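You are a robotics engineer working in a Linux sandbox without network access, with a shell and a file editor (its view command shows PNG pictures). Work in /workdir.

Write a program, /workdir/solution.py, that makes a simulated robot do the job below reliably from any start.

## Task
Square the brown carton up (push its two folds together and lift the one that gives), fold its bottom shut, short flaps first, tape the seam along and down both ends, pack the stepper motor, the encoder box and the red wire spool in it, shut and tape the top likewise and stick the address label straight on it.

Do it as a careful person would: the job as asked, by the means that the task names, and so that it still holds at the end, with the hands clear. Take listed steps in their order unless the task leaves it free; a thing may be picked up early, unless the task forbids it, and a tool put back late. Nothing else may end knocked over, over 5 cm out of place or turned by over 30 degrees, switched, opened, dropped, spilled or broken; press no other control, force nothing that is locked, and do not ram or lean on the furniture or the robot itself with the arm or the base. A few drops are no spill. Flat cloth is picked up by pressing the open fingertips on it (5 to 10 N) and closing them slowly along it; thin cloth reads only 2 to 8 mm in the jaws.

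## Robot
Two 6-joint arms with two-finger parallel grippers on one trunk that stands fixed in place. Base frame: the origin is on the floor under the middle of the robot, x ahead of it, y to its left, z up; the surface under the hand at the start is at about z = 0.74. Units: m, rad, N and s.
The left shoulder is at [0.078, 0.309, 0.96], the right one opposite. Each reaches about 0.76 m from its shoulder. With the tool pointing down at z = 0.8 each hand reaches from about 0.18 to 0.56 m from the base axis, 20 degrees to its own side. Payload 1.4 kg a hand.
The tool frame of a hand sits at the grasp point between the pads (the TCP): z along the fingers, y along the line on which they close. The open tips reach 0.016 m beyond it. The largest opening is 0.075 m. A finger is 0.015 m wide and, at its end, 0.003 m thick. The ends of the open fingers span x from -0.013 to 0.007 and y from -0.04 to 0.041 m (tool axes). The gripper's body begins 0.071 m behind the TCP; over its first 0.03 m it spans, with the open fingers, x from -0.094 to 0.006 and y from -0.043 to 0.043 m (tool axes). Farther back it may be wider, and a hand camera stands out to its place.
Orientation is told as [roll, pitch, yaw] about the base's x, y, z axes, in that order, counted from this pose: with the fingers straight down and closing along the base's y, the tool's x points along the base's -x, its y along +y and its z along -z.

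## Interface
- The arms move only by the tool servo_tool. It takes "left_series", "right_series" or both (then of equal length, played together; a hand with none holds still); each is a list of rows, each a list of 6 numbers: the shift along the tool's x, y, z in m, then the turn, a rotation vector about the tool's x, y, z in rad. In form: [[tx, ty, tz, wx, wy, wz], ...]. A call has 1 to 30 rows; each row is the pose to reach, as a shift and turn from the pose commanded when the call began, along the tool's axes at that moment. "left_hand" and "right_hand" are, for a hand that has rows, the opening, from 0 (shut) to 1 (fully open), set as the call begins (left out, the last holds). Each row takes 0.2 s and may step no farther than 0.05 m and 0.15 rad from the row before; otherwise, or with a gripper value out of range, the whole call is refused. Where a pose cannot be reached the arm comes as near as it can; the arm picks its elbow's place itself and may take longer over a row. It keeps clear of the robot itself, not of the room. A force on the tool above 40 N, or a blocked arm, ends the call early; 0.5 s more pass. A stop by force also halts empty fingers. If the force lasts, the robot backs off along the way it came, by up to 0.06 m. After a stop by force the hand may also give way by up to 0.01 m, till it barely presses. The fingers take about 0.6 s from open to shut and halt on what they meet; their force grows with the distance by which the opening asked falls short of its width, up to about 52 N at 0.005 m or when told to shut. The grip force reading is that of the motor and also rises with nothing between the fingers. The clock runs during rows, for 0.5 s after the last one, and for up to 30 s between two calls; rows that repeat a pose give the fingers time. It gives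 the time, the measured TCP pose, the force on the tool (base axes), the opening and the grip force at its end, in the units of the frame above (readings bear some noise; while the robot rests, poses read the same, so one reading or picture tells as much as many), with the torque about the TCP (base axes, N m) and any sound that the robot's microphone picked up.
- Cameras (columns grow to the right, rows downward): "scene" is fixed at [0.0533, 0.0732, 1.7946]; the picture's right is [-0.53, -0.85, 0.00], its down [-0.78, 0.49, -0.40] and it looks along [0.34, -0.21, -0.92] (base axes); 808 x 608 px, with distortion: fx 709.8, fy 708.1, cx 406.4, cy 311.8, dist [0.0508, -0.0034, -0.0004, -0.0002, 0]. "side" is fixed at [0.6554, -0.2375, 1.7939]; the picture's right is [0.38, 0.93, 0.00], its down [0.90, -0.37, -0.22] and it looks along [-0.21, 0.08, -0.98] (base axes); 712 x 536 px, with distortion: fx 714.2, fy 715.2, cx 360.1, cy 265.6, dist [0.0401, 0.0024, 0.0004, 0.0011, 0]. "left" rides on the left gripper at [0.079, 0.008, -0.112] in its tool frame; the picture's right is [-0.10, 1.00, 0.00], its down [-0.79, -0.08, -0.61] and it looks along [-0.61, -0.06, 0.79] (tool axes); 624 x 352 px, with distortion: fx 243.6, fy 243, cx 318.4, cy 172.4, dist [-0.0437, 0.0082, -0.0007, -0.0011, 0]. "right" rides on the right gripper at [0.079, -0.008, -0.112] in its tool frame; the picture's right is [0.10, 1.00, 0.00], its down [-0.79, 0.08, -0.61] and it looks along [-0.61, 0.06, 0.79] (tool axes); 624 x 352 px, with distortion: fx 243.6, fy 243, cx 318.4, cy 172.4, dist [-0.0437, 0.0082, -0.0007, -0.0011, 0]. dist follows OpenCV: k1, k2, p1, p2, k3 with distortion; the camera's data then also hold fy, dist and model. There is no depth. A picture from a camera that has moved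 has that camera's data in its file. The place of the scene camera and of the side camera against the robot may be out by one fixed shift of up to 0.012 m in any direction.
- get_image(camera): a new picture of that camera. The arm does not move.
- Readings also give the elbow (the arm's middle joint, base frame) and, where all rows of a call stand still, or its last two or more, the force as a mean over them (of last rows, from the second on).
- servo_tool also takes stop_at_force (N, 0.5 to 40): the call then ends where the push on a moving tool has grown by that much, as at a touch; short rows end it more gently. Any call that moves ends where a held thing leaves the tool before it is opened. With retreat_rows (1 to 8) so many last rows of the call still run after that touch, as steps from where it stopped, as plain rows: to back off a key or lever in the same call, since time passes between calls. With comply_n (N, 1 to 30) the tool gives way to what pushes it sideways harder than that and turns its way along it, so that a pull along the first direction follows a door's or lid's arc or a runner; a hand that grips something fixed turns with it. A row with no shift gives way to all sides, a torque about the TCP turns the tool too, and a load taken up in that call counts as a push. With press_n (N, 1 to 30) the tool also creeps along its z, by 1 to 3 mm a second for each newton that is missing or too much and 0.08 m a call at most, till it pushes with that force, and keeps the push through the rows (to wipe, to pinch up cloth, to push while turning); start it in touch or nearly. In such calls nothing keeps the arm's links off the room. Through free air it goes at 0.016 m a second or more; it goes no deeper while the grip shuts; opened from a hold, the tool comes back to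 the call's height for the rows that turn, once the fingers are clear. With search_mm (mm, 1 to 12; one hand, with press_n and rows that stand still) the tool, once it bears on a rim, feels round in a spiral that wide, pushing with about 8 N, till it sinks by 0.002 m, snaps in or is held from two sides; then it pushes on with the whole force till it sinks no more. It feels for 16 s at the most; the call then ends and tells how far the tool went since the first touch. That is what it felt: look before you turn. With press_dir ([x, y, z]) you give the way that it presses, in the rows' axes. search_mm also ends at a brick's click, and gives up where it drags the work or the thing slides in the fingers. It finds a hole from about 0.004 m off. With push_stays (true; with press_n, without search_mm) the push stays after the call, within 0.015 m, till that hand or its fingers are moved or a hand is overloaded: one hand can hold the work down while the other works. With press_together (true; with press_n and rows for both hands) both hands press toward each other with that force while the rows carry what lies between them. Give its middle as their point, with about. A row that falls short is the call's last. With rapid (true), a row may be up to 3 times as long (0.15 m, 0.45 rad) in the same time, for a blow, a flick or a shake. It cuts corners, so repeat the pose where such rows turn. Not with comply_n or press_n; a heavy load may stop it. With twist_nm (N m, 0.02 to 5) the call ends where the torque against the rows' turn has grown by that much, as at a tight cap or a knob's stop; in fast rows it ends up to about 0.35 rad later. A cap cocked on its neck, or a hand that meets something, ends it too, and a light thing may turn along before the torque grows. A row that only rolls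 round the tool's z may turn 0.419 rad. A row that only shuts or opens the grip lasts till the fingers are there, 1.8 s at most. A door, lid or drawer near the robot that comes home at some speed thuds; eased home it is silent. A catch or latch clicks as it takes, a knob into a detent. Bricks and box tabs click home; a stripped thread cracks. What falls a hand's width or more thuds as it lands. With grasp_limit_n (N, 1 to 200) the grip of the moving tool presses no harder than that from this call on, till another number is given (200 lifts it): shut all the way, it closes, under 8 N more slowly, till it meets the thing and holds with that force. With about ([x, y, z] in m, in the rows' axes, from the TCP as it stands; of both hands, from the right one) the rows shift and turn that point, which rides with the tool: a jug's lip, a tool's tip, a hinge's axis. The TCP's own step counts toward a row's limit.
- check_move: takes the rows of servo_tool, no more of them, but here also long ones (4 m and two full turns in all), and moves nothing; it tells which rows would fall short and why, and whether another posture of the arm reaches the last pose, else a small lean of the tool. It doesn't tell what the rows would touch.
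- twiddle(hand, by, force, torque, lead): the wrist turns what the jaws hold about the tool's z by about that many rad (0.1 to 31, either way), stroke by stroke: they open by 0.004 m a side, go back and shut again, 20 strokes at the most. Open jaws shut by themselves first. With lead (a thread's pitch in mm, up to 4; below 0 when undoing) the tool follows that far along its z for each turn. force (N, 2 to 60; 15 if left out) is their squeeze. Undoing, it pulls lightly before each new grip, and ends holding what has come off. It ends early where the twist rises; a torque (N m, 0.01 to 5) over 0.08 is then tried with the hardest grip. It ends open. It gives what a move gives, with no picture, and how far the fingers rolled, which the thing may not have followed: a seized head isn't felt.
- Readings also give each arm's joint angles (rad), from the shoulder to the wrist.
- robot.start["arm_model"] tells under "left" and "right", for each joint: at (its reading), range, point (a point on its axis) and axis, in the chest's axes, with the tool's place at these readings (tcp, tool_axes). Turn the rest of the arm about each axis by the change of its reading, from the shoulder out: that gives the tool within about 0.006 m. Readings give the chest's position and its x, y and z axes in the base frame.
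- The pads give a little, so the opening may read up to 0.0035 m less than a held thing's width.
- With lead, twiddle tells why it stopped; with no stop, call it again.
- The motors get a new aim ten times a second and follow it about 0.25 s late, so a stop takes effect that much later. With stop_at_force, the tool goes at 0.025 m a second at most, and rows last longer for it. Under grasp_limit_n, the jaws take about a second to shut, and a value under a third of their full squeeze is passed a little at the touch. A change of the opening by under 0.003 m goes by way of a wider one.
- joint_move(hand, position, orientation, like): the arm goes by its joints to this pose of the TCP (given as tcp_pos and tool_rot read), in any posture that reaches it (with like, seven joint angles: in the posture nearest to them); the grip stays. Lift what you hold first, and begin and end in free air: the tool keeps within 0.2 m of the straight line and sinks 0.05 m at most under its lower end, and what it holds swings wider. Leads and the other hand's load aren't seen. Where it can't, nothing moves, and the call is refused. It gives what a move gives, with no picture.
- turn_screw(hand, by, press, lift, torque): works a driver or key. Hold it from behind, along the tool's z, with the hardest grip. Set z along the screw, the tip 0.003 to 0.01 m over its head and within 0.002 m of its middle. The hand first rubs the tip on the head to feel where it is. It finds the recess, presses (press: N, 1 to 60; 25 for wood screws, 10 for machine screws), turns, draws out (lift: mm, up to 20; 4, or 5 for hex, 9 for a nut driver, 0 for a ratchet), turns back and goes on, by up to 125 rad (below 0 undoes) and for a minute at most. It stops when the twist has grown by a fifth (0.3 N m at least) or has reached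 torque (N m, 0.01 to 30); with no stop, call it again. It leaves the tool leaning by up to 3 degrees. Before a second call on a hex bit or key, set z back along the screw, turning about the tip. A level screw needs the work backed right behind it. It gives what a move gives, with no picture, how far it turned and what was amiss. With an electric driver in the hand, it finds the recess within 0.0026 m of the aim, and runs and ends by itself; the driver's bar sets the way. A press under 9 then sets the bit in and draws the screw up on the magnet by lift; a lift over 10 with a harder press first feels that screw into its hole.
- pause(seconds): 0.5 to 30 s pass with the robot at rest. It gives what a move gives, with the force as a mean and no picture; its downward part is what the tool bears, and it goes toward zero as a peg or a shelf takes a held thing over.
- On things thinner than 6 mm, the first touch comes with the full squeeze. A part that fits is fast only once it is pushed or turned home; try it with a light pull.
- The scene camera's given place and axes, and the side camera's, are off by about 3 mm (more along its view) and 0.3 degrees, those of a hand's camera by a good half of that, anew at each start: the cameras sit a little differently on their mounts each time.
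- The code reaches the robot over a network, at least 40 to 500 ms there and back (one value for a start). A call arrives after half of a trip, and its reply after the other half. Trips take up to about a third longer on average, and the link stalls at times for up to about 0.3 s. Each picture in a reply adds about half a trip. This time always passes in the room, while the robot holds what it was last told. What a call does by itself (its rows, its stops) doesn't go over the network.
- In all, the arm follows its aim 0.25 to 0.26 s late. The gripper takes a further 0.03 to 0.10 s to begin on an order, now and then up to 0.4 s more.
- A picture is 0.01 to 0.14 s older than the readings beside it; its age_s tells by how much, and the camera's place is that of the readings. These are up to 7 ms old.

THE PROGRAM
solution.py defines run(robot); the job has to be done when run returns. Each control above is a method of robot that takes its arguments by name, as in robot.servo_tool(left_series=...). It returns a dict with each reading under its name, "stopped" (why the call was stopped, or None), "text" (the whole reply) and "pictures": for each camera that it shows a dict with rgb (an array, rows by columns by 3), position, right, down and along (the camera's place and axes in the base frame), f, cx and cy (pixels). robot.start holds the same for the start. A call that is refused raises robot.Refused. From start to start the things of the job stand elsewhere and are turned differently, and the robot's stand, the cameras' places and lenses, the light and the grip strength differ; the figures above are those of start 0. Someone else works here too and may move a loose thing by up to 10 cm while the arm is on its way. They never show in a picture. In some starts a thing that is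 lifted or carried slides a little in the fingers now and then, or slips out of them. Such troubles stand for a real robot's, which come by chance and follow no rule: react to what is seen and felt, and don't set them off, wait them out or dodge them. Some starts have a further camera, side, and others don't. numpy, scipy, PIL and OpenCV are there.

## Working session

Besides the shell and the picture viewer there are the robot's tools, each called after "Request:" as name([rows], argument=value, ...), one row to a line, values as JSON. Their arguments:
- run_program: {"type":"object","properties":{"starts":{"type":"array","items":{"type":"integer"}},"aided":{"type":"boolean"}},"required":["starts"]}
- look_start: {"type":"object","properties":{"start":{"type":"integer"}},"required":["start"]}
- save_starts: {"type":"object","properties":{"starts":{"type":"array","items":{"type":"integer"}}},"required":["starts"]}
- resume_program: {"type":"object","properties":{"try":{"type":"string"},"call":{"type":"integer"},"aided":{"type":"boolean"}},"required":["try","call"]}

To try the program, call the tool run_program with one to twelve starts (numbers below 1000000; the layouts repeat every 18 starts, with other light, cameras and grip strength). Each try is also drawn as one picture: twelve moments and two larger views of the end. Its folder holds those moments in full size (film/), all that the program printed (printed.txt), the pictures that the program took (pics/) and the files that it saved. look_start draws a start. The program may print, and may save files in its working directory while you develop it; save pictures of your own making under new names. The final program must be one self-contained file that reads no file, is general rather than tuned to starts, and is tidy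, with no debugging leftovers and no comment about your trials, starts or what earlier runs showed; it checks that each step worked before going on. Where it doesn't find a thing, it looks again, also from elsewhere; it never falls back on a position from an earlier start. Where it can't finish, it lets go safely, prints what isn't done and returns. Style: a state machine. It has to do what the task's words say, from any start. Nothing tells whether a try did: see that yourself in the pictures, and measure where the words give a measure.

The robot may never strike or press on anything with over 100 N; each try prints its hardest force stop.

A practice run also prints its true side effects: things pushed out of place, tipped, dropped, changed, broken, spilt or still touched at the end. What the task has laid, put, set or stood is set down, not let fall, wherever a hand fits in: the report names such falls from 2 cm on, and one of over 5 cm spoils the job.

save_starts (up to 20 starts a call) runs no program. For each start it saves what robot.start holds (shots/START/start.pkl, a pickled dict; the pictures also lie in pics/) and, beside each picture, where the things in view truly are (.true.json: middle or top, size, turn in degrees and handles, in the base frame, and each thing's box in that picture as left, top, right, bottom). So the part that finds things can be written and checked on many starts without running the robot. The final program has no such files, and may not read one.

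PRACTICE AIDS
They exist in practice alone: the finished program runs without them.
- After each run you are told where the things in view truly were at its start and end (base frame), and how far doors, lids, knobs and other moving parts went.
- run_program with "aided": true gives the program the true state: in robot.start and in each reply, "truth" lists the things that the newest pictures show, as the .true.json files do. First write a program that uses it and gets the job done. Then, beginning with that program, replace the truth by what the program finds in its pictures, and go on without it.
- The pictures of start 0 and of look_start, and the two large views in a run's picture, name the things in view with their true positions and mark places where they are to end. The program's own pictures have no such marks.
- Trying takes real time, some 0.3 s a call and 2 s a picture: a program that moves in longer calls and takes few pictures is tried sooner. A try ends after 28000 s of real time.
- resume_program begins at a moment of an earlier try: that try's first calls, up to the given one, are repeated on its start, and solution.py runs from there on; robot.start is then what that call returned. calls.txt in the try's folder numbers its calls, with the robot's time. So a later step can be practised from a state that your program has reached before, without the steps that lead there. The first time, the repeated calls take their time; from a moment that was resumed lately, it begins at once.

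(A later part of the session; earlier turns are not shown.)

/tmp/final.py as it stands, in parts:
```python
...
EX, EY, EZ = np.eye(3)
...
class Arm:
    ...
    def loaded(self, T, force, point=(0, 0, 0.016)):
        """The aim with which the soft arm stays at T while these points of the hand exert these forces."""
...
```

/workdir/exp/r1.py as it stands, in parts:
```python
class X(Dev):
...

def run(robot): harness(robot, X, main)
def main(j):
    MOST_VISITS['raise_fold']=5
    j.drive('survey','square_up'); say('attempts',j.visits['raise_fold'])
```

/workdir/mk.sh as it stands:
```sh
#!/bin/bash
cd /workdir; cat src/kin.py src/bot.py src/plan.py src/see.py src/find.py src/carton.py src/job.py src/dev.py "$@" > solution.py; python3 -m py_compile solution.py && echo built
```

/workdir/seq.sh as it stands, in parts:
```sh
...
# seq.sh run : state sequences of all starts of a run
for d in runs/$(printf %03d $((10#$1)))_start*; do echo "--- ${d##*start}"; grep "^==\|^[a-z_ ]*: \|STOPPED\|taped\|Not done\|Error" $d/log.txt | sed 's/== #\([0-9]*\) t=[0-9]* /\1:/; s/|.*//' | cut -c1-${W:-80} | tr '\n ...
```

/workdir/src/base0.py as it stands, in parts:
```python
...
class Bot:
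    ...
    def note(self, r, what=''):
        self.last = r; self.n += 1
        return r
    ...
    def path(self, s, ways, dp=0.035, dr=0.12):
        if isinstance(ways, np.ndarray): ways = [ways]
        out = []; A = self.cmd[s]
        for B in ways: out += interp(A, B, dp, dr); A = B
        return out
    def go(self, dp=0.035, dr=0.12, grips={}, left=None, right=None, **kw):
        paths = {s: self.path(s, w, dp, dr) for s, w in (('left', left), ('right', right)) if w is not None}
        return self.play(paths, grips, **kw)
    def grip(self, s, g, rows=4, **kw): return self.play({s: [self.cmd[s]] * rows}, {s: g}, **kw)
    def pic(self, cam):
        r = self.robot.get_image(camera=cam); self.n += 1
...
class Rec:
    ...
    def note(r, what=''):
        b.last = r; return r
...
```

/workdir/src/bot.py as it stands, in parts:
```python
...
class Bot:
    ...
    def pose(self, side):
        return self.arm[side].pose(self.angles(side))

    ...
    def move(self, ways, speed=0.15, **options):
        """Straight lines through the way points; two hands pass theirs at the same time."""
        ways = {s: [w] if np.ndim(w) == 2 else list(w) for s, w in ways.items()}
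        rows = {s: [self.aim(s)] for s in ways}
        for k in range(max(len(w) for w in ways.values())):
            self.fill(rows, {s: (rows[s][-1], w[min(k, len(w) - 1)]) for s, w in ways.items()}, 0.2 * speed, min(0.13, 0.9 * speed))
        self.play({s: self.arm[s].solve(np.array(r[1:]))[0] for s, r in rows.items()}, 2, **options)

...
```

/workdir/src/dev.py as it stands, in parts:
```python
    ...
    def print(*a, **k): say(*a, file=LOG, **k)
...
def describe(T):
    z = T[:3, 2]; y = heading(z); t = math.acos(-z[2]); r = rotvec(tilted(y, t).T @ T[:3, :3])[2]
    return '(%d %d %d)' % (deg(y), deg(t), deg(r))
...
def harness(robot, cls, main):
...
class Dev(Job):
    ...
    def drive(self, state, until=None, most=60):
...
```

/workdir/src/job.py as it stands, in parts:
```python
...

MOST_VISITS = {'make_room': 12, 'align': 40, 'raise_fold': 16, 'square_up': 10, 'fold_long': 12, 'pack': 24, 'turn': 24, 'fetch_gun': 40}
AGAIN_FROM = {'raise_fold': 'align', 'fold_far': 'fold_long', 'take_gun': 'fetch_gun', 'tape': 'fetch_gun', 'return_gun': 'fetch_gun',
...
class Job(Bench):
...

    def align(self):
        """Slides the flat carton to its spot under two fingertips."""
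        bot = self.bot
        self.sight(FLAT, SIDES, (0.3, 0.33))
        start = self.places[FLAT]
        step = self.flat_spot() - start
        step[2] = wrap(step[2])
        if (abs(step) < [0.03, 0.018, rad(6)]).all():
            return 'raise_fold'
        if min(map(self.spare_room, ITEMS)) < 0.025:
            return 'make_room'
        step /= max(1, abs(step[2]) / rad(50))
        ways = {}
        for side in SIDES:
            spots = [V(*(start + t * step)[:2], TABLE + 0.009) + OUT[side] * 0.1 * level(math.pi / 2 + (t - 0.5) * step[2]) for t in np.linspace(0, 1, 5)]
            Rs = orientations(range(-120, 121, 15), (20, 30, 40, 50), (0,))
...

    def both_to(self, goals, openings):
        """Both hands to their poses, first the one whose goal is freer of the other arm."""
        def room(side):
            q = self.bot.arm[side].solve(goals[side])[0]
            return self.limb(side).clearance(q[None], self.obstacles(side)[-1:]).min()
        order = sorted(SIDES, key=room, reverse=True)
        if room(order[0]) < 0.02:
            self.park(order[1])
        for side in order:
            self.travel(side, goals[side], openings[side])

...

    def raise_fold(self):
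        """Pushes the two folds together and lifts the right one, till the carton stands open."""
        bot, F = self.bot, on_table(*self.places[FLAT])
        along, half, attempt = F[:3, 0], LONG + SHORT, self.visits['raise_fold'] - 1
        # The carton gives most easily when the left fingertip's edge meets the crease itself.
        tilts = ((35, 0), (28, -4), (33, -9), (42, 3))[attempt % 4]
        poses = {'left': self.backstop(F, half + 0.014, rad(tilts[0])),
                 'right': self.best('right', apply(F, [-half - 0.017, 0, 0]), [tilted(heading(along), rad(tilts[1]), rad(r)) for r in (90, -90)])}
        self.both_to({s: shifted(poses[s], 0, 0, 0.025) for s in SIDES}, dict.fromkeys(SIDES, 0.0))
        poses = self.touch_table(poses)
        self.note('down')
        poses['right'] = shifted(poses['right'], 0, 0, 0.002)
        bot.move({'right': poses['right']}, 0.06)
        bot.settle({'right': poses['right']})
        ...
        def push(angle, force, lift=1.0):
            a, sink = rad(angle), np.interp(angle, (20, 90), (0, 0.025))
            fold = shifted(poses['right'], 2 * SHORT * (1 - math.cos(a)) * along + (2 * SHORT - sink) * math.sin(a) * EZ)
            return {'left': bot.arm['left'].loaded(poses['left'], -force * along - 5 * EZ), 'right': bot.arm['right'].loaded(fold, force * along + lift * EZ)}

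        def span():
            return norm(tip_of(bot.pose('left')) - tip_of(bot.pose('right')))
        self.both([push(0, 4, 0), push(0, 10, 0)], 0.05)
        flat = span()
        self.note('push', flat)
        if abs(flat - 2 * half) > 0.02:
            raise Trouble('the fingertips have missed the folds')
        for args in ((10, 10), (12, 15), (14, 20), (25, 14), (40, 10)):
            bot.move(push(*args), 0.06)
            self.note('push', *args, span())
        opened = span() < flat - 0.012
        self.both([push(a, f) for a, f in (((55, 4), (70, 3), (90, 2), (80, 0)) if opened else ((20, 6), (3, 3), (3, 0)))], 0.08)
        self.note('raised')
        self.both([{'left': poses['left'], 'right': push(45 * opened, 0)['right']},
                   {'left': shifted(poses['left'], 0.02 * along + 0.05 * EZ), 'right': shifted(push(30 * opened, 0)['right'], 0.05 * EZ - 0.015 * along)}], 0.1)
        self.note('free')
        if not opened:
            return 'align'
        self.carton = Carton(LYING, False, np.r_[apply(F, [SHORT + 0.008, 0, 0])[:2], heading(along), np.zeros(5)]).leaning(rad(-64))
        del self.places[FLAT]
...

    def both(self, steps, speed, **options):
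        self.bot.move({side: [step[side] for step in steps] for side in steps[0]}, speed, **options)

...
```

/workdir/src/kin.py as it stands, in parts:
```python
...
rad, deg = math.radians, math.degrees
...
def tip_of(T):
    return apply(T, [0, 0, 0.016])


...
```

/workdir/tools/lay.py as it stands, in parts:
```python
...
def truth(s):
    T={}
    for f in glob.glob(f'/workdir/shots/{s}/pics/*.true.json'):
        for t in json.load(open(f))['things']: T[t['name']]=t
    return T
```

```bash
cd /workdir && cp old/final_065.py solution.py; for s in 269 251 125 120 258; do echo $s; grep -h "push 1[24]\|STOPPED\|RECOVER" runs/067_start$s/log.txt | sed 's/|C[-0-9,]* y[-0-9]* //' | cut -c1-140; done; echo; grep -h "make_room:\|NOTE" runs/067_start125/log.txt | cut -c1-150
```

```text
269
#74 RECOVER |l 310,99,770 lag -14,8,-25 F 0,0,0 |=
#138 push 12 15 0.372 |l 377,-151,740 lag -6,-51,28 F -3,16,6 |r 373,-520,781 lag -21,82,1 F 4,-16,1 t5 rw:2 
#139 push 14 20 0.370 |l 377,-152,741 lag -9,-72,50 F -5,26,6 |r 374,-519,786 lag -24,88,3 F 0,-16,1 t6 rw:2 
#140 push 14 24 0.370 |l 378,-152,741 lag -9,-72,53 F -2,16,4 |r 374,-519,787 lag -24,89,2 F 1,-18,1 t6 rw:2 
#141 push 14 28 0.370 |l 377,-151,741 lag -8,-72,55 F 0,17,2 |r 374,-519,788 lag -25,90,1 F -1,-16,1 t6 rw:2 
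#159 push 12 15 0.377 |l 378,-140,740 lag -7,-43,24 F 1,13,7 |r 375,-515,779 lag -22,81,1 F 0,-14,1 t5 rw:2 
#160 push 14 20 0.371 |l 378,-142,741 lag -10,-60,44 F 0,18,6 |r 374,-511,783 lag -23,86,4 F 1,-17,2 t0 rw:16 
#161 push 14 24 0.370 |l 379,-144,742 lag -12,-69,55 F 0,20,2 |r 374,-511,783 lag -23,87,4 F 1,-17,2 |=
#162 push 14 28 0.370 |l 379,-143,742 lag -12,-68,56 F -3,20,3 |r 375,-510,786 lag -24,87,1 F -5,-13,3 t0 rw:17 
251
#123 push 12 15 0.371 |l 374,-147,742 lag -5,-50,27 F -1,14,4 |r 372,-517,779 lag -22,81,3 F 0,-16,0 t5 rw:2 
#124 push 14 20 0.369 |l 373,-149,743 lag -7,-70,49 F -2,22,4 |r 372,-516,785 lag -23,88,4 F 0,-18,1 t6 rw:2 
#125 push 14 24 0.370 |l 374,-148,742 lag -7,-71,53 F 0,16,3 |r 372,-516,785 lag -24,89,4 F 1,-16,0 |=
#126 push 14 28 0.370 |l 374,-148,742 lag -6,-71,55 F 0,17,3 |r 372,-516,786 lag -24,90,2 F 1,-18,2 |=
#144 push 12 15 0.374 |l 375,-134,743 lag -5,-42,22 F 6,9,1 |r 374,-506,779 lag -23,81,2 F 2,-16,1 t5 rw:2 
#145 push 14 20 0.369 |l 374,-135,743 lag -8,-60,43 F -4,20,3 |r 373,-502,786 lag -24,85,1 F 0,-15,2 t0 rw:17 
#146 push 14 24 0.368 |l 375,-136,743 lag -10,-69,55 F 0,20,2 |r 373,-502,786 lag -25,86,1 F 1,-18,2 t0 rw:17 
#147 push 14 28 0.368 |l 375,-137,744 lag -9,-68,57 F 2,18,2 |r 373,-502,787 lag -25,87,1 F 0,-16,2 |=
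125
#188 push 12 15 0.367 |l 372,-152,740 lag -3,-51,28 F -5,17,5 |r 373,-517,780 lag -23,82,3 F 3,-17,-1 t5 rw:2 
#189 push 14 20 0.365 |l 372,-153,740 lag -6,-71,50 F -10,25,5 |r 374,-516,785 lag -25,88,4 F 3,-17,1 t6 rw:2 
#190 push 14 24 0.365 |l 373,-153,741 lag -6,-71,53 F 0,17,4 |r 373,-516,786 lag -25,89,3 F 2,-18,1 |=
#191 push 14 28 0.365 |l 373,-153,741 lag -5,-71,54 F 0,16,4 |r 373,-515,785 lag -25,90,3 F 0,-16,1 |=
#209 push 12 15 0.372 |l 375,-136,740 lag -5,-43,23 F 0,14,6 |r 373,-506,777 lag -21,80,4 F 1,-16,-1 t5 rw:2 
#210 push 14 20 0.366 |l 375,-138,741 lag -8,-60,43 F -5,23,3 |r 373,-502,785 lag -24,85,3 F -3,-15,2 t0 rw:17 
#211 push 14 24 0.365 |l 377,-140,742 lag -11,-68,54 F 0,20,1 |r 372,-502,786 lag -23,87,1 F 2,-17,3 t0 rw:17 
#212 push 14 28 0.366 |l 377,-140,742 lag -10,-68,56 F -7,23,3 |r 373,-502,787 lag -24,87,0 F 0,-16,2 t0 rw:18 
120
#72 push 12 15 0.368 |l 405,-153,742 lag -11,-51,22 F 2,13,3 |r 398,-518,781 lag -19,81,2 F -2,-13,0 t6 
#73 push 14 20 0.362 |l 405,-155,742 lag -17,-71,42 F 3,16,4 |r 397,-514,788 lag -19,85,1 F 2,-17,2 t0 
#74 push 14 24 0.362 |l 405,-155,742 lag -16,-72,47 F -1,20,4 |r 397,-514,788 lag -19,86,1 F 1,-17,2 |=
#75 push 14 28 0.362 |l 405,-155,743 lag -15,-71,49 F 2,18,2 |r 396,-514,790 lag -19,87,-1 F -2,-16,3 |=
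258
#45 push 12 15 0.374 |l 428,-42,743 lag -17,-52,26 F -2,16,4 |r 430,-415,775 lag -15,74,3 F -8,-14,2 t6 
#46 push 14 20 0.371 |l 428,-43,743 lag -22,-72,46 F 0,18,3 |r 430,-412,782 lag -18,88,4 F 2,-16,-2 t3 
#47 push 14 24 0.368 |l 427,-44,744 lag -18,-71,48 F -2,19,2 |r 430,-410,783 lag -19,86,3 F 2,-18,2 t0 
#48 push 14 28 0.368 |l 427,-44,744 lag -16,-71,50 F 0,19,4 |r 430,-410,783 lag -19,86,3 F 0,-19,3 |=
```

```bash
cd /workdir && python3 - <<'E'
s=open('src/job.py').read()
a=s.index('    def raise_fold'); b=s.index('    def both(')
f=s[a:b]
f=f.replace("((35, 0), (28, -4), (33, -9), (42, 3))[attempt % 4]","VAR[attempt]")
i=f.index("        for args in"); k=f.index("        self.both([push(a, f)")
f=f[:i]+'''        out = []
        for args in ((10, 10), (11, 12), (12, 14), (13, 16), (14, 20), (14, 26)):
            bot.move(push(*args), 0.06); self.note('push', *args, span())
            out.append(int(bot.robot.truth['brown carton']['tilt']))
            if out[-1] <= 1: break
        opened = False
        print('VAR', tilts, describe(poses['left']), describe(poses['right']), 'y %d z %.1f' % (1e3 * tip_of(bot.pose('left'))[1], 1e3 * tip_of(bot.pose('left'))[2]), 'rw0', RW0, 'tilt', out, 'OPEN' if out[-1] <= 1 else '--')
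'''+f[k:]
f=f.replace("        tilts = VAR","        RW0 = bot.robot.truth.get('left wall', {}).get('now')\n        tilts = VAR")
a=s.index('    def align'); b=s.index('    def both_to(')
g=s[a:b].replace("0.03, 0.018, rad(6)","0.03, 0.008, rad(4)").replace(".03, .018, rad(6)",".03, .008, rad(4)")
assert '008, rad(4)' in g
open('exp/r2.py','w').write("VAR=[(35,0),(42,3),(42,0),(35,0),(48,0),(39,0),(54,0),(45,0),(31,0),(42,0),(42,8),(35,0)]\nclass X(Dev):\n"+f+g+'''
def run(robot): harness(robot, X, main)
def main(j):
    MOST_VISITS['raise_fold']=len(VAR); MOST_VISITS['align']=80
    j.drive('survey','square_up',120)
''')
E
./mk.sh exp/r2.py
```

```text
built
```

Request:
run_program(starts=[269,210,259,206], aided=true)

```text
start 269: the program ran to its end; ended at 691 s after 414 calls; force stops 0; side effects: none; picture: runs/068_start269/film.png
truly, at the start (base frame, m): brown carton middle [0.433, -0.271, 0.742], turned -92.0 degrees; stepper motor middle [0.468, -0.033, 0.77], turned 161.0 degrees; brown carton inside top [0.393, -0.269, 0.823], turned -92.0 degrees; encoder box middle [0.378, -0.033, 0.762], turned 1.0 degrees; red wire spool middle [0.334, -0.102, 0.759], turned -93.0 degrees; address label middle [0.565, 0.02, 0.815], turned -101.0 degrees; brown carton left bottom flap middle [0.352, -0.238, 0.748], turned to 0.0 degrees (shut 90.0, open 0.0); brown carton front bottom flap middle [0.347, -0.268, 0.742], turned to 0.0 degrees (shut 90.0, open 0.0); brown carton left wall middle [0.434, -0.241, 0.748], turned to 2.0 degrees (shut 90.0, open 0.0); brown carton back bottom flap middle [0.341, -0.428, 0.751], turned to 0.0 degrees (shut 90.0, open 0.0); brown carton right bottom flap middle [0.344, -0.458, 0.745], turned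 to -0.0 degrees (shut 90.0, open 0.0); brown carton back wall middle [0.427, -0.431, 0.751], turned to 178.0 degrees (shut 90.0, open 0.0); brown carton left top flap middle [0.516, -0.244, 0.748], turned to 0.0 degrees (shut 90.0, open 0.0); brown carton front top flap middle [0.519, -0.274, 0.742], turned to 0.0 degrees (shut 90.0, open 0.0); brown carton right wall middle [0.426, -0.461, 0.745], turned to 2.0 degrees (shut 90.0, open 0.0); brown carton back top flap middle [0.514, -0.434, 0.751], turned to 0.0 degrees (shut 90.0, open 0.0)
truly, at the end (base frame, m): brown carton middle [0.38, -0.257, 0.742], turned -90.0 degrees; stepper motor middle [0.459, 0.091, 0.77], turned 74.0 degrees; brown carton inside top [0.34, -0.257, 0.823], turned -90.0 degrees; encoder box middle [0.304, 0.092, 0.762], turned 59.0 degrees; red wire spool middle [0.298, 0.022, 0.759], turned -28.0 degrees; address label middle [0.565, 0.02, 0.815], turned -101.0 degrees; brown carton back bottom flap middle [0.293, -0.417, 0.751], turned to 0.0 degrees (shut 90.0, open 0.0); brown carton right bottom flap middle [0.297, -0.447, 0.745], turned to 0.0 degrees (shut 90.0, open 0.0); brown carton right wall middle [0.379, -0.447, 0.745], turned to 2.0 degrees (shut 90.0, open 0.0); brown carton back wall middle [0.38, -0.417, 0.751], turned to 178.0 degrees (shut 90.0, open 0.0); brown carton right top flap middle [0.462, -0.448, 0.745], turned to -0.0 degrees (shut 90.0, open 0.0); brown carton back top flap middle [0.466, -0.417, 0.751], turned to 0.0 degrees (shut 90.0, open 0.0); brown carton front bottom flap middle [0.294, -0.257, 0.742], turned to 0.1 degrees (shut 90.0, open 0.0); red tape gun middle [0.444, -0.661, 0.769], turned 10.0 degrees; brown carton left bottom flap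 middle [0.298, -0.227, 0.748], turned to 0.1 degrees (shut 90.0, open 0.0); brown carton left wall middle [0.38, -0.227, 0.748], turned to 2.0 degrees (shut 90.0, open 0.0)
truly, parts that move: brown carton left bottom flap turns from 90 (shut) to 0 (open) degrees: 0 at the start, 0 to 0.4 on the way, 0.1 at the end; brown carton front bottom flap turns from 90 (shut) to 0 (open) degrees: 0 at the start, 0 to 0.1 on the way, 0.1 at the end; brown carton left wall turns from 90 (shut) to 0 (open) degrees: 2 at the start, 2 to 17.1 on the way, 2 at the end; brown carton back bottom flap turns from 90 (shut) to 0 (open) degrees: 0 at the start, 0 to 0 on the way, 0 at the end; brown carton right bottom flap turns from 90 (shut) to 0 (open) degrees: -0 at the start, -0 to -0 on the way, 0 at the end; brown carton back wall turns from 90 (shut) to 0 (open) degrees: 178 at the start, 162.9 to 178 on the way, 178 at the end; brown carton left top flap turns from 90 (shut) to 0 (open) degrees: 0 at the start, 0 to 0 on the way, 0 at the end; brown carton front top flap turns from 90 (shut) to 0 (open) degrees: 0 at the start, 0 to 0 on the way, 0 at the end

start 210: the program ran to its end; ended at 683 s after 374 calls; force stops 0; side effects: none; picture: runs/068_start210/film.png
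truly, at the start (base frame, m): brown carton middle [0.402, -0.271, 0.742], turned -92.0 degrees; stepper motor middle [0.625, -0.116, 0.77], turned -54.0 degrees; brown carton inside top [0.363, -0.269, 0.823], turned -92.0 degrees; encoder box middle [0.34, 0.026, 0.762], turned -14.0 degrees; red wire spool middle [0.429, -0.054, 0.759], turned 79.0 degrees; address label middle [0.569, 0.0, 0.815], turned -69.0 degrees; brown carton front bottom flap middle [0.316, -0.268, 0.742], turned to 0.0 degrees (shut 90.0, open 0.0); brown carton left bottom flap middle [0.321, -0.238, 0.748], turned to 0.0 degrees (shut 90.0, open 0.0); brown carton back bottom flap middle [0.311, -0.428, 0.751], turned to 0.0 degrees (shut 90.0, open 0.0); brown carton left wall middle [0.403, -0.241, 0.748], turned to 2.0 degrees (shut 90.0, open 0.0); brown carton right bottom flap middle [0.314, -0.458, 0.745], turned to -0.0 degrees (shut 90.0, open 0.0); brown carton back wall middle [0.397, -0.431, 0.751], turned to 178.0 degrees (shut 90.0, open 0.0); brown carton right wall middle [0.396, -0.461, 0.745], turned to 2.0 degrees (shut 90.0, open 0.0); brown carton left top flap middle [0.486, -0.243, 0.748], turned to 0.0 degrees (shut 90.0, open 0.0); brown carton front top flap middle [0.489, -0.273, 0.742], turned to 0.0 degrees (shut 90.0, open 0.0); brown carton back top flap middle [0.484, -0.433, 0.751], turned to 0.0 degrees (shut 90.0, open 0.0)
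truly, at the end (base frame, m): brown carton middle [0.414, -0.258, 0.742], turned -91.0 degrees; stepper motor middle [0.625, -0.116, 0.77], turned -54.0 degrees; brown carton inside top [0.374, -0.258, 0.823], turned -91.0 degrees; encoder box middle [0.34, 0.026, 0.762], turned -14.0 degrees; red wire spool middle [0.373, 0.089, 0.759], turned -114.0 degrees; address label middle [0.569, 0.0, 0.815], turned -69.0 degrees; brown carton right bottom flap middle [0.328, -0.447, 0.745], turned to 0.0 degrees (shut 90.0, open 0.0); brown carton back bottom flap middle [0.325, -0.417, 0.751], turned to 0.1 degrees (shut 90.0, open 0.0); brown carton right wall middle [0.411, -0.448, 0.745], turned to 2.0 degrees (shut 90.0, open 0.0); brown carton back wall middle [0.411, -0.418, 0.751], turned to 178.0 degrees (shut 90.0, open 0.0); brown carton right top flap middle [0.493, -0.45, 0.745], turned to -0.0 degrees (shut 90.0, open 0.0); brown carton back top flap middle [0.497, -0.42, 0.751], turned to 0.1 degrees (shut 90.0, open 0.0); brown carton front bottom flap middle [0.327, -0.257, 0.742], turned to 0.1 degrees (shut 90.0, open 0.0); brown carton left bottom flap middle [0.332, -0.227, 0.748], turned to 0.1 degrees (shut 90.0, open 0.0); red tape gun middle [0.494, -0.661, 0.769], turned 10.0 degrees; brown carton left wall middle [0.414, -0.228, 0.748], turned to 2.0 degrees (shut 90.0, open 0.0)
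truly, parts that move: brown carton front bottom flap turns from 90 (shut) to 0 (open) degrees: 0 at the start, 0 to 0.1 on the way, 0.1 at the end; brown carton left bottom flap turns from 90 (shut) to 0 (open) degrees: 0 at the start, 0 to 0.1 on the way, 0.1 at the end; brown carton back bottom flap turns from 90 (shut) to 0 (open) degrees: 0 at the start, 0 to 0.1 on the way, 0.1 at the end; brown carton left wall turns from 90 (shut) to 0 (open) degrees: 2 at the start, 2 to 17.1 on the way, 2 at the end; brown carton right bottom flap turns from 90 (shut) to 0 (open) degrees: -0 at the start, -0.1 to -0 on the way, 0 at the end; brown carton back wall turns from 90 (shut) to 0 (open) degrees: 178 at the start, 162.9 to 178 on the way, 178 at the end; brown carton right wall turns from 90 (shut) to 0 (open) degrees: 2 at the start, 2 to 17.1 on the way, 2 at the end; brown carton left top flap turns from 90 (shut) to 0 (open) degrees: 0 at the start, 0 to 0.1 on the way, 0.1 at the end

start 259: the program ran to its end; ended at 704 s after 401 calls; force stops 0; side effects: none; picture: runs/068_start259/film.png
truly, at the start (base frame, m): brown carton middle [0.463, -0.17, 0.742], turned -53.0 degrees; stepper motor middle [0.362, 0.009, 0.77], turned -91.0 degrees; brown carton inside top [0.431, -0.194, 0.823], turned -53.0 degrees; encoder box middle [0.448, 0.041, 0.762], turned 127.0 degrees; red wire spool middle [0.569, 0.056, 0.759], turned -63.0 degrees; address label middle [0.615, -0.08, 0.815], turned -86.0 degrees; brown carton left bottom flap middle [0.379, -0.196, 0.748], turned to 0.0 degrees (shut 90.0, open 0.0); brown carton front bottom flap middle [0.394, -0.222, 0.742], turned to 0.0 degrees (shut 90.0, open 0.0); brown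 carton left wall middle [0.445, -0.146, 0.748], turned to 2.0 degrees (shut 90.0, open 0.0); brown carton back bottom flap middle [0.49, -0.35, 0.751], turned to 0.0 degrees (shut 90.0, open 0.0); brown carton right bottom flap middle [0.511, -0.372, 0.745], turned to -0.0 degrees (shut 90.0, open 0.0); brown carton left top flap middle [0.511, -0.097, 0.748], turned to 0.0 degrees (shut 90.0, open 0.0); brown carton back wall middle [0.559, -0.298, 0.751], turned to 178.0 degrees (shut 90.0, open 0.0); brown carton front top flap middle [0.532, -0.118, 0.742], turned to 0.0 degrees (shut 90.0, open 0.0); brown carton back top flap middle [0.628, -0.246, 0.751], turned to 0.0 degrees (shut 90.0, open 0.0); label feeder middle [0.65, -0.078, 0.777], turned -86.0 degrees
truly, at the end (base frame, m): brown carton middle [0.425, -0.203, 0.742], turned -92.0 degrees; stepper motor middle [0.35, 0.097, 0.77], turned 0.0 degrees; brown carton inside top [0.385, -0.202, 0.823], turned -92.0 degrees; encoder box middle [0.475, 0.093, 0.762], turned -165.0 degrees; red wire spool middle [0.569, 0.056, 0.759], turned -63.0 degrees; address label middle [0.615, -0.08, 0.815], turned -86.0 degrees; brown carton right bottom flap middle [0.337, -0.391, 0.745], turned to -0.0 degrees (shut 90.0, open 0.0); brown carton back bottom flap middle [0.334, -0.361, 0.751], turned to 0.0 degrees (shut 90.0, open 0.0); brown carton right wall middle [0.419, -0.393, 0.745], turned to 2.0 degrees (shut 90.0, open 0.0); brown carton back wall middle [0.42, -0.363, 0.751], turned to 178.0 degrees (shut 90.0, open 0.0); brown carton right top flap middle [0.502, -0.396, 0.745], turned to -0.0 degrees (shut 90.0, open 0.0); red tape gun middle [0.494, -0.611, 0.769], turned 10.0 degrees; brown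 carton back top flap middle [0.506, -0.366, 0.751], turned to 0.0 degrees (shut 90.0, open 0.0); brown carton front bottom flap middle [0.339, -0.201, 0.742], turned to 0.1 degrees (shut 90.0, open 0.0); brown carton left bottom flap middle [0.343, -0.171, 0.748], turned to 0.0 degrees (shut 90.0, open 0.0); brown carton left wall middle [0.426, -0.173, 0.748], turned to 2.0 degrees (shut 90.0, open 0.0)
truly, parts that move: brown carton left bottom flap turns from 90 (shut) to 0 (open) degrees: 0 at the start, 0 to 0 on the way, 0 at the end; brown carton front bottom flap turns from 90 (shut) to 0 (open) degrees: 0 at the start, 0 to 0.1 on the way, 0.1 at the end; brown carton left wall turns from 90 (shut) to 0 (open) degrees: 2 at the start, 2 to 17.3 on the way, 2 at the end; brown carton back bottom flap turns from 90 (shut) to 0 (open) degrees: 0 at the start, 0 to 0 on the way, 0 at the end; brown carton right bottom flap turns from 90 (shut) to 0 (open) degrees: -0 at the start, -0 to -0 on the way, -0 at the end; brown carton left top flap turns from 90 (shut) to 0 (open) degrees: 0 at the start, 0 to 0 on the way, 0 at the end; brown carton back wall turns from 90 (shut) to 0 (open) degrees: 178 at the start, 162.7 to 178 on the way, 178 at the end; brown carton front top flap turns from 90 (shut) to 0 (open) degrees: 0 at the start, 0 to 0.1 on the way, 0.1 at the end

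start 206: the program ran to its end; ended at 644 s after 368 calls; force stops 0; side effects: none; picture: runs/068_start206/film.png
truly, at the start (base frame, m): brown carton middle [0.511, -0.137, 0.742], turned -70.0 degrees; stepper motor middle [0.525, 0.07, 0.77], turned 166.0 degrees; brown carton inside top [0.474, -0.15, 0.823], turned -70.0 degrees; encoder box middle [0.482, 0.178, 0.762], turned -6.0 degrees; red wire spool middle [0.599, 0.172, 0.759], turned -170.0 degrees; address label middle [0.703, 0.131, 0.815], turned -113.0 degrees; brown carton left bottom flap middle [0.424, -0.136, 0.748], turned to 0.0 degrees (shut 90.0, open 0.0); brown carton front bottom flap middle [0.43, -0.166, 0.742], turned to 0.0 degrees (shut 90.0, open 0.0); brown carton left wall middle [0.501, -0.108, 0.748], turned to 2.0 degrees (shut 90.0, open 0.0); brown carton left top flap middle [0.579, -0.08, 0.748], turned to 0.0 degrees (shut 90.0, open 0.0); brown carton back bottom flap middle [0.484, -0.316, 0.751], turned to 0.0 degrees (shut 90.0, open 0.0); brown carton front top flap middle [0.593, -0.107, 0.742], turned to 0.0 degrees (shut 90.0, open 0.0); brown carton right bottom flap middle [0.498, -0.343, 0.745], turned to -0.0 degrees (shut 90.0, open 0.0); brown carton back wall middle [0.566, -0.287, 0.751], turned to 178.0 degrees (shut 90.0, open 0.0); brown carton right wall middle [0.576, -0.316, 0.745], turned to 2.0 degrees (shut 90.0, open 0.0); brown carton back top flap middle [0.647, -0.258, 0.751], turned to 0.0 degrees (shut 90.0, open 0.0)
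truly, at the end (base frame, m): stepper motor middle [0.404, 0.175, 0.77], turned -92.0 degrees; brown carton inside top [0.466, -0.105, 0.823], turned -91.0 degrees; encoder box middle [0.482, 0.178, 0.762], turned -6.0 degrees; red wire spool middle [0.599, 0.172, 0.759], turned -170.0 degrees; address label middle [0.703, 0.131, 0.815], turned -113.0 degrees; brown carton right bottom flap middle [0.421, -0.295, 0.745], turned to -0.0 degrees (shut 90.0, open 0.0); brown carton back bottom flap middle [0.418, -0.265, 0.751], turned to 0.4 degrees (shut 90.0, open 0.0); brown carton right wall middle [0.504, -0.296, 0.745], turned to 2.0 degrees (shut 90.0, open 0.0); brown carton back wall middle [0.504, -0.266, 0.751], turned to 178.0 degrees (shut 90.0, open 0.0); red tape gun middle [0.594, -0.511, 0.769], turned 10.0 degrees
truly, parts that move: brown carton left bottom flap turns from 90 (shut) to 0 (open) degrees: 0 at the start, 0 to 0 on the way, 0 at the end; brown carton front bottom flap turns from 90 (shut) to 0 (open) degrees: 0 at the start, 0 to 0.1 on the way, 0.1 at the end; brown carton left wall turns from 90 (shut) to 0 (open) degrees: 2 at the start, 2 to 19.4 on the way, 2 at the end; brown carton left top flap turns from 90 (shut) to 0 (open) degrees: 0 at the start, 0 to 0 on the way, 0 at the end; brown carton back bottom flap turns from 90 (shut) to 0 (open) degrees: 0 at the start, 0 to 0.5 on the way, 0.4 at the end; brown carton front top flap turns from 90 (shut) to 0 (open) degrees: 0 at the start, 0 to 0.1 on the way, 0.1 at the end; brown carton right bottom flap turns from 90 (shut) to 0 (open) degrees: -0 at the start, -0.1 to -0 on the way, -0 at the end; brown carton back wall turns from 90 (shut) to 0 (open) degrees: 178 at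 the start, 160.6 to 178 on the way, 178 at the end
```

```bash
cd /workdir && cp old/final_065.py solution.py; for s in 269 210 259 206; do echo $s; grep -h "^VAR\|STOPPED\|^raise_fold:" runs/068_start$s/log.txt | cut -c1-140; done
```

```text
269
VAR (35, 0) (-89 35 -89) (0 0 0) y -149 z 741.4 rw0 2.0 tilt [4, 5, 5, 6, 6, 0] OPEN
VAR (42, 3) (-88 42 -89) (91 3 89) y -134 z 740.7 rw0 2.0 tilt [0] OPEN
VAR (42, 0) (-90 42 -89) (0 0 0) y -141 z 741.4 rw0 2.0 tilt [0] OPEN
VAR (35, 0) (-91 35 -89) (0 0 1) y -142 z 740.2 rw0 2.0 tilt [0] OPEN
VAR (48, 0) (-91 48 -89) (0 0 1) y -143 z 741.7 rw0 2.0 tilt [0] OPEN
VAR (39, 0) (-90 39 -89) (0 0 0) y -141 z 741.0 rw0 2.0 tilt [0] OPEN
VAR (54, 0) (-90 54 -89) (0 0 0) y -142 z 741.4 rw0 2.0 tilt [0] OPEN
VAR (45, 0) (-90 45 -89) (0 0 0) y -140 z 741.2 rw0 2.0 tilt [0] OPEN
VAR (31, 0) (-90 30 -89) (0 0 0) y -142 z 740.2 rw0 2.0 tilt [0] OPEN
VAR (42, 0) (-90 42 -89) (0 0 0) y -140 z 740.8 rw0 2.0 tilt [0] OPEN
VAR (42, 8) (-90 42 -89) (89 7 89) y -141 z 740.2 rw0 2.0 tilt [0] OPEN
VAR (35, 0) (-90 35 -89) (0 0 0) y -143 z 740.9 rw0 2.0 tilt [0] OPEN
210
VAR (35, 0) (-88 35 -89) (0 0 -1) y -150 z 743.6 rw0 2.0 tilt [4, 5, 6, 6, 6, 7] --
VAR (42, 3) (-87 42 -89) (92 3 89) y -136 z 743.1 rw0 2.0 tilt [4, 5, 6, 6, 6, 6] --
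VAR (42, 0) (-91 42 -89) (0 0 1) y -144 z 741.8 rw0 2.0 tilt [4, 5, 6, 0] OPEN
VAR (35, 0) (-91 35 -89) (0 0 1) y -139 z 741.3 rw0 2.0 tilt [0] OPEN
VAR (48, 0) (-91 48 -89) (0 0 1) y -141 z 741.5 rw0 2.0 tilt [0] OPEN
VAR (39, 0) (-91 39 -89) (0 0 1) y -142 z 741.3 rw0 2.0 tilt [0] OPEN
VAR (54, 0) (-91 54 -89) (0 0 1) y -141 z 740.8 rw0 2.0 tilt [0] OPEN
VAR (45, 0) (-91 45 -89) (0 0 1) y -139 z 741.7 rw0 2.0 tilt [0] OPEN
VAR (31, 0) (-91 30 -89) (0 0 1) y -144 z 740.8 rw0 2.0 tilt [0] OPEN
VAR (42, 0) (-91 42 -89) (0 0 1) y -130 z 740.8 rw0 2.0 tilt [0] OPEN
VAR (42, 8) (-91 42 -89) (88 7 89) y -143 z 741.8 rw0 2.0 tilt [0] OPEN
VAR (35, 0) (-91 35 -89) (0 0 1) y -141 z 741.0 rw0 2.0 tilt [0] OPEN
259
VAR (35, 0) (-89 35 -89) (0 0 0) y -97 z 742.6 rw0 2.0 tilt [4, 5, 5, 6, 0] OPEN
VAR (42, 3) (-90 42 -89) (89 3 89) y -86 z 742.3 rw0 2.0 tilt [0] OPEN
VAR (42, 0) (-91 42 -89) (0 0 1) y -84 z 741.8 rw0 2.0 tilt [0] OPEN
VAR (35, 0) (-91 35 -89) (0 0 1) y -91 z 741.7 rw0 2.0 tilt [0] OPEN
VAR (48, 0) (-90 48 -89) (0 0 0) y -83 z 742.2 rw0 2.0 tilt [0] OPEN
VAR (39, 0) (-90 39 -89) (0 0 0) y -83 z 742.1 rw0 2.0 tilt [0] OPEN
VAR (54, 0) (-91 54 -89) (0 0 1) y -88 z 742.5 rw0 2.0 tilt [0] OPEN
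VAR (45, 0) (-90 45 -89) (0 0 0) y -86 z 741.6 rw0 2.0 tilt [0] OPEN
VAR (31, 0) (-91 30 -89) (0 0 1) y -89 z 741.8 rw0 2.0 tilt [0] OPEN
VAR (42, 0) (-91 42 -89) (0 0 1) y -83 z 741.9 rw0 2.0 tilt [0] OPEN
VAR (42, 8) (-91 42 -89) (88 7 89) y -84 z 742.2 rw0 2.0 tilt [0] OPEN
VAR (35, 0) (-90 35 -89) (0 0 0) y -87 z 741.8 rw0 2.0 tilt [0] OPEN
206
VAR (35, 0) (-86 35 -89) (0 0 -3) y 1 z 738.8 rw0 2.0 tilt [4, 5, 6, 7, 0] OPEN
VAR (42, 3) (-87 42 -89) (92 3 89) y 13 z 737.4 rw0 2.0 tilt [0] OPEN
VAR (42, 0) (-89 42 -89) (0 0 0) y 11 z 736.6 rw0 2.0 tilt [0] OPEN
VAR (35, 0) (-91 35 -89) (0 0 1) y 7 z 736.4 rw0 2.0 tilt [0] OPEN
VAR (48, 0) (-91 48 -89) (0 0 1) y 13 z 735.8 rw0 2.0 tilt [0] OPEN
VAR (39, 0) (-90 39 -89) (0 0 0) y 8 z 737.1 rw0 2.0 tilt [0] OPEN
VAR (54, 0) (-90 54 -89) (0 0 0) y 8 z 736.4 rw0 2.0 tilt [0] OPEN
VAR (45, 0) (-90 45 -89) (0 0 0) y 9 z 736.0 rw0 2.0 tilt [0] OPEN
VAR (31, 0) (-90 30 -89) (0 0 0) y 16 z 735.5 rw0 2.0 tilt [0] OPEN
VAR (42, 0) (-90 42 -89) (0 0 0) y 11 z 736.5 rw0 2.0 tilt [0] OPEN
raise_fold: a hand has come down on something
VAR (35, 0) (-90 35 -89) (0 0 0) y 11 z 736.2 rw0 2.0 tilt [0] OPEN
```

```bash
cd /workdir && python3 - <<'E'
s=open('src/job.py').read()
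def rep(a,b):
    global s
    assert s.count(a)==1,(a,s.count(a)); s=s.replace(a,b)
rep("'align': 40, 'raise_fold': 16","'align': 70, 'raise_fold': 30")
rep("tilts = ((35, 0), (28, -4), (33, -9), (42, 3))[attempt % 4]","*tilts, weight = ((35, 0, 5), (42, 0, 5), (28, -4, 8), (42, 0, 9), (33, -9, 5), (48, 0, 6), (35, 0, 9))[attempt % 7]")
rep("-force * along - 5 * EZ), 'right': bot.arm['right'].loaded(fold","-force * along - weight * EZ), 'right': bot.arm['right'].loaded(fold")
rep("((10, 10), (12, 15), (14, 20), (25, 14), (40, 10))","((10, 10), (12, 15), (14, 20), (14, 26), (25, 14), (40, 10))")
open('src/job.py','w').write(s)
E
python3 final.py; diff old/final_065.py solution.py; awk '{ if (length>m) m=length } END {print m}' solution.py old/final_065.py; python3 -m py_compile solution.py && cp solution.py old/final_069.py
```

```text
undefined set()
2328 lines, longest 167 over 150: 15
1356c1356
< MOST_VISITS = {'make_room': 12, 'align': 40, 'raise_fold': 16, 'square_up': 10, 'fold_long': 12, 'pack': 24, 'turn': 24, 'fetch_gun': 40}
---
> MOST_VISITS = {'make_room': 12, 'align': 70, 'raise_fold': 30, 'square_up': 10, 'fold_long': 12, 'pack': 24, 'turn': 24, 'fetch_gun': 40}
1695c1695
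<         tilts = ((35, 0), (28, -4), (33, -9), (42, 3))[attempt % 4]
---
>         *tilts, weight = ((35, 0, 5), (42, 0, 5), (28, -4, 8), (42, 0, 9), (33, -9, 5), (48, 0, 6), (35, 0, 9))[attempt % 7]
1709c1709
<             return {'left': bot.arm['left'].loaded(poses['left'], -force * along - 5 * EZ), 'right': bot.arm['right'].loaded(fold, force * along + lift * EZ)}
---
>             return {'left': bot.arm['left'].loaded(poses['left'], -force * along - weight * EZ), 'right': bot.arm['right'].loaded(fold, force * along + lift * EZ)}
1717c1717
<         for args in ((10, 10), (12, 15), (14, 20), (25, 14), (40, 10)):
---
>         for args in ((10, 10), (12, 15), (14, 20), (14, 26), (25, 14), (40, 10)):
167
```

Request:
run_program(starts=[275,276,277,278,279,280,281,282,283,284,285,287])

```text
start 275: the program ran to its end; ended at 1125 s after 563 calls; force stops 0; side effects: none; picture: runs/069_start275/film.png
truly, at the start (base frame, m): brown carton middle [0.48, -0.173, 0.742], turned -96.0 degrees; stepper motor middle [0.556, 0.174, 0.77], turned -166.0 degrees; brown carton inside top [0.441, -0.169, 0.823], turned -96.0 degrees; encoder box middle [0.445, 0.126, 0.762], turned -138.0 degrees; red wire spool middle [0.588, 0.006, 0.759], turned -85.0 degrees; address label middle [0.7, 0.055, 0.815], turned -89.0 degrees; brown carton back bottom flap middle [0.377, -0.323, 0.751], turned to 0.0 degrees (shut 90.0, open 0.0); brown carton front bottom flap middle [0.394, -0.164, 0.742], turned to 0.0 degrees (shut 90.0, open 0.0); brown carton left bottom flap middle [0.401, -0.134, 0.748], turned to 0.0 degrees (shut 90.0, open 0.0); brown carton back wall middle [0.463, -0.332, 0.751], turned to 178.0 degrees (shut 90.0, open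 0.0); brown carton left wall middle [0.483, -0.143, 0.748], turned to 2.0 degrees (shut 90.0, open 0.0); brown carton back top flap middle [0.548, -0.342, 0.751], turned to 0.0 degrees (shut 90.0, open 0.0); brown carton front top flap middle [0.566, -0.183, 0.742], turned to 0.0 degrees (shut 90.0, open 0.0); brown carton left top flap middle [0.565, -0.152, 0.748], turned to 0.0 degrees (shut 90.0, open 0.0)
truly, at the end (base frame, m): brown carton middle [0.507, -0.108, 0.787], turned -54.0 degrees; stepper motor middle [0.397, -0.09, 0.777], turned -64.0 degrees; brown carton inside top [0.441, -0.156, 0.748], turned -54.0 degrees; encoder box middle [0.465, -0.21, 0.77], turned 129.0 degrees; red wire spool middle [0.435, -0.147, 0.769], turned -5.0 degrees; address label middle [0.451, -0.112, 0.835], turned -144.0 degrees; brown carton back wall middle [0.376, -0.204, 0.787], turned to 90.2 degrees (shut 90.0, open 0.0); red tape gun middle [0.55, -0.563, 0.769], turned 23.0 degrees; brown carton back top flap middle [0.408, -0.18, 0.833], turned to 90.0 degrees (shut 90.0, open 0.0); brown carton right top flap middle [0.483, -0.214, 0.829], turned to 89.9 degrees (shut 90.0, open 0.0); brown carton right wall middle [0.507, -0.246, 0.787], turned to 89.8 degrees (shut 90.0, open 0.0); brown carton back bottom flap middle [0.408, -0.18, 0.742], turned to 90.0 degrees (shut 90.0, open 0.0); brown carton front top flap middle [0.475, -0.132, 0.833], turned to 90.2 degrees (shut 90.0, open 0.0); brown carton left top flap middle [0.4, -0.098, 0.829], turned to 89.9 degrees (shut 90.0, open 0.0)
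truly, parts that move: brown carton back bottom flap turns from 90 (shut) to 0 (open) degrees: 0 at the start, -1.1 to 90.3 on the way, 90 at the end; brown carton front bottom flap turns from 90 (shut) to 0 (open) degrees: 0 at the start, 0 to 90.3 on the way, 90 at the end; brown carton left bottom flap turns from 90 (shut) to 0 (open) degrees: 0 at the start, 0 to 131 on the way, 89.7 at the end; brown carton back wall turns from 90 (shut) to 0 (open) degrees: 178 at the start, 45 to 178 on the way, 90.2 at the end; brown carton left wall turns from 90 (shut) to 0 (open) degrees: 2 at the start, 2 to 135 on the way, 89.7 at the end; brown carton back top flap turns from 90 (shut) to 0 (open) degrees: 0 at the start, -0.1 to 90.3 on the way, 90 at the end; brown carton front top flap turns from 90 (shut) to 0 (open) degrees: 0 at the start, -5.6 to 90.3 on the way, 90.2 at the end; brown carton left top flap turns from 90 (shut) to 0 (open) degrees: 0 at the start, -72.6 to 117.9 on the way, 89.9 at the end
pack: a move ended early: stopped in row 5 (left hand): the held thing left the tool; the commanded pose is now the measured one

start 276: the program ran to its end; ended at 1358 s after 696 calls; force stops 0; side effects: none; picture: runs/069_start276/film.png
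truly, at the start (base frame, m): brown carton middle [0.468, -0.158, 0.742], turned -98.0 degrees; stepper motor middle [0.332, 0.115, 0.77], turned 41.0 degrees; brown carton inside top [0.429, -0.152, 0.823], turned -98.0 degrees; encoder box middle [0.535, 0.058, 0.762], turned -140.0 degrees; red wire spool middle [0.627, -0.021, 0.759], turned -4.0 degrees; address label middle [0.625, 0.092, 0.815], turned -88.0 degrees; brown carton back bottom flap middle [0.361, -0.304, 0.751], turned to 0.0 degrees (shut 90.0, open 0.0); brown carton front bottom flap middle [0.382, -0.146, 0.742], turned to 0.0 degrees (shut 90.0, open 0.0); brown carton right bottom flap middle [0.36, -0.335, 0.745], turned to -0.0 degrees (shut 90.0, open 0.0); brown carton left bottom flap middle [0.39, -0.117, 0.748], turned to 0.0 degrees (shut 90.0, open 0.0); brown carton back wall middle [0.446, -0.316, 0.751], turned to 178.0 degrees (shut 90.0, open 0.0); brown carton right wall middle [0.442, -0.346, 0.745], turned to 2.0 degrees (shut 90.0, open 0.0); brown carton left wall middle [0.472, -0.128, 0.748], turned to 2.0 degrees (shut 90.0, open 0.0); brown carton back top flap middle [0.532, -0.328, 0.751], turned to 0.0 degrees (shut 90.0, open 0.0); brown carton right top flap middle [0.524, -0.357, 0.745], turned to -0.0 degrees (shut 90.0, open 0.0); brown carton front top flap middle [0.554, -0.169, 0.742], turned to 0.0 degrees (shut 90.0, open 0.0)
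truly, at the end (base frame, m): brown carton middle [0.494, -0.107, 0.787], turned -55.0 degrees; stepper motor middle [0.388, -0.092, 0.777], turned 116.0 degrees; encoder box middle [0.448, -0.208, 0.77], turned 131.0 degrees; red wire spool middle [0.419, -0.14, 0.773], turned -24.0 degrees; address label middle [0.439, -0.111, 0.835], turned -145.0 degrees; red tape gun middle [0.507, -0.564, 0.769], turned 20.0 degrees; brown carton back wall middle [0.361, -0.203, 0.787], turned to 91.5 degrees (shut 90.0, open 0.0); brown carton back top flap middle [0.395, -0.18, 0.833], turned to 90.0 degrees (shut 90.0, open 0.0); brown carton right top flap middle [0.467, -0.214, 0.829], turned to 89.9 degrees (shut 90.0, open 0.0); brown carton right wall middle [0.491, -0.247, 0.787], turned to 88.5 degrees (shut 90.0, open 0.0); brown carton back bottom flap middle [0.395, -0.18, 0.742], turned to 90.0 degrees (shut 90.0, open 0.0); brown carton right bottom flap middle [0.467, -0.214, 0.745], turned to 89.7 degrees (shut 90.0, open 0.0); brown carton front top flap middle [0.46, -0.13, 0.833], turned to 90.2 degrees (shut 90.0, open 0.0); brown carton left top flap middle [0.388, -0.096, 0.829], turned to 89.9 degrees (shut 90.0, open 0.0)
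truly, parts that move: brown carton back bottom flap turns from 90 (shut) to 0 (open) degrees: 0 at the start, -1 to 90.3 on the way, 90 at the end; brown carton front bottom flap turns from 90 (shut) to 0 (open) degrees: 0 at the start, 0 to 90.3 on the way, 90 at the end; brown carton right bottom flap turns from 90 (shut) to 0 (open) degrees: -0 at the start, -0 to 139.7 on the way, 89.7 at the end; brown carton left bottom flap turns from 90 (shut) to 0 (open) degrees: 0 at the start, 0 to 131.5 on the way, 89.7 at the end; brown carton back wall turns from 90 (shut) to 0 (open) degrees: 178 at the start, 45 to 178 on the way, 91.5 at the end; brown carton right wall turns from 90 (shut) to 0 (open) degrees: 2 at the start, 2 to 135 on the way, 88.5 at the end; brown carton left wall turns from 90 (shut) to 0 (open) degrees: 2 at the start, 2 to 135 on the way, 88.5 at the end; brown carton back top flap turns from 90 (shut) to 0 (open) degrees: 0 at the start, 0 to 90.3 on the way, 90 at the end
tape: a move ended early: stopped in row 7 (right hand): the held thing left the tool; the commanded pose is now the measured one
tape: a move ended early: stopped in row 2 (right hand): the held thing left the tool; the commanded pose is now the measured one
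pack: the encoder box was not gripped
pack: the encoder box was not gripped
pack: a move ended early: stopped in row 5 (left hand): the held thing left the tool; the commanded pose is now the measured one
pack: the encoder box was not gripped

start 277: the program ran to its end; ended at 1053 s after 517 calls; force stops 0; side effects: none; picture: runs/069_start277/film.png
truly, at the start (base frame, m): brown carton middle [0.463, -0.17, 0.742], turned -53.0 degrees; stepper motor middle [0.362, 0.009, 0.77], turned -91.0 degrees; brown carton inside top [0.431, -0.194, 0.823], turned -53.0 degrees; encoder box middle [0.448, 0.041, 0.762], turned 127.0 degrees; red wire spool middle [0.569, 0.056, 0.759], turned -63.0 degrees; address label middle [0.615, -0.08, 0.815], turned -86.0 degrees; brown carton left bottom flap middle [0.379, -0.196, 0.748], turned to 0.0 degrees (shut 90.0, open 0.0); brown carton front bottom flap middle [0.394, -0.222, 0.742], turned to 0.0 degrees (shut 90.0, open 0.0); brown carton left wall middle [0.445, -0.146, 0.748], turned to 2.0 degrees (shut 90.0, open 0.0); brown carton back bottom flap middle [0.49, -0.35, 0.751], turned to 0.0 degrees (shut 90.0, open 0.0); brown carton left top flap middle [0.511, -0.097, 0.748], turned to 0.0 degrees (shut 90.0, open 0.0); brown carton front top flap middle [0.532, -0.118, 0.742], turned to 0.0 degrees (shut 90.0, open 0.0); brown carton right bottom flap middle [0.511, -0.372, 0.745], turned to -0.0 degrees (shut 90.0, open 0.0); brown carton back wall middle [0.559, -0.298, 0.751], turned to 178.0 degrees (shut 90.0, open 0.0); brown carton back top flap middle [0.628, -0.246, 0.751], turned to 0.0 degrees (shut 90.0, open 0.0); label feeder middle [0.65, -0.078, 0.777], turned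 -86.0 degrees
truly, at the end (base frame, m): brown carton middle [0.506, -0.206, 0.787], turned -71.0 degrees; stepper motor middle [0.406, -0.158, 0.777], turned 98.0 degrees; brown carton inside top [0.429, -0.232, 0.748], turned -71.0 degrees; encoder box middle [0.447, -0.302, 0.77], turned 120.0 degrees; red wire spool middle [0.428, -0.226, 0.764], turned -6.0 degrees; address label middle [0.46, -0.199, 0.835], turned -163.0 degrees; brown carton right top flap middle [0.452, -0.303, 0.829], turned to 89.9 degrees (shut 90.0, open 0.0); brown carton back top flap middle [0.392, -0.252, 0.833], turned to 89.9 degrees (shut 90.0, open 0.0); brown carton back wall middle [0.354, -0.265, 0.787], turned to 92.3 degrees (shut 90.0, open 0.0); brown carton right wall middle [0.467, -0.341, 0.787], turned to 87.7 degrees (shut 90.0, open 0.0); red tape gun middle [0.497, -0.621, 0.769], turned 16.0 degrees; brown carton back bottom flap middle [0.392, -0.252, 0.742], turned to 90.0 degrees (shut 90.0, open 0.0); brown carton front top flap middle [0.468, -0.219, 0.833], turned to 90.2 degrees (shut 90.0, open 0.0); brown carton left top flap middle [0.408, -0.168, 0.829], turned to 89.9 degrees (shut 90.0, open 0.0); brown carton front bottom flap middle [0.468, -0.219, 0.742], turned to 90.0 degrees (shut 90.0, open 0.0); brown carton left bottom flap middle [0.408, -0.168, 0.745], turned to 89.7 degrees (shut 90.0, open 0.0)
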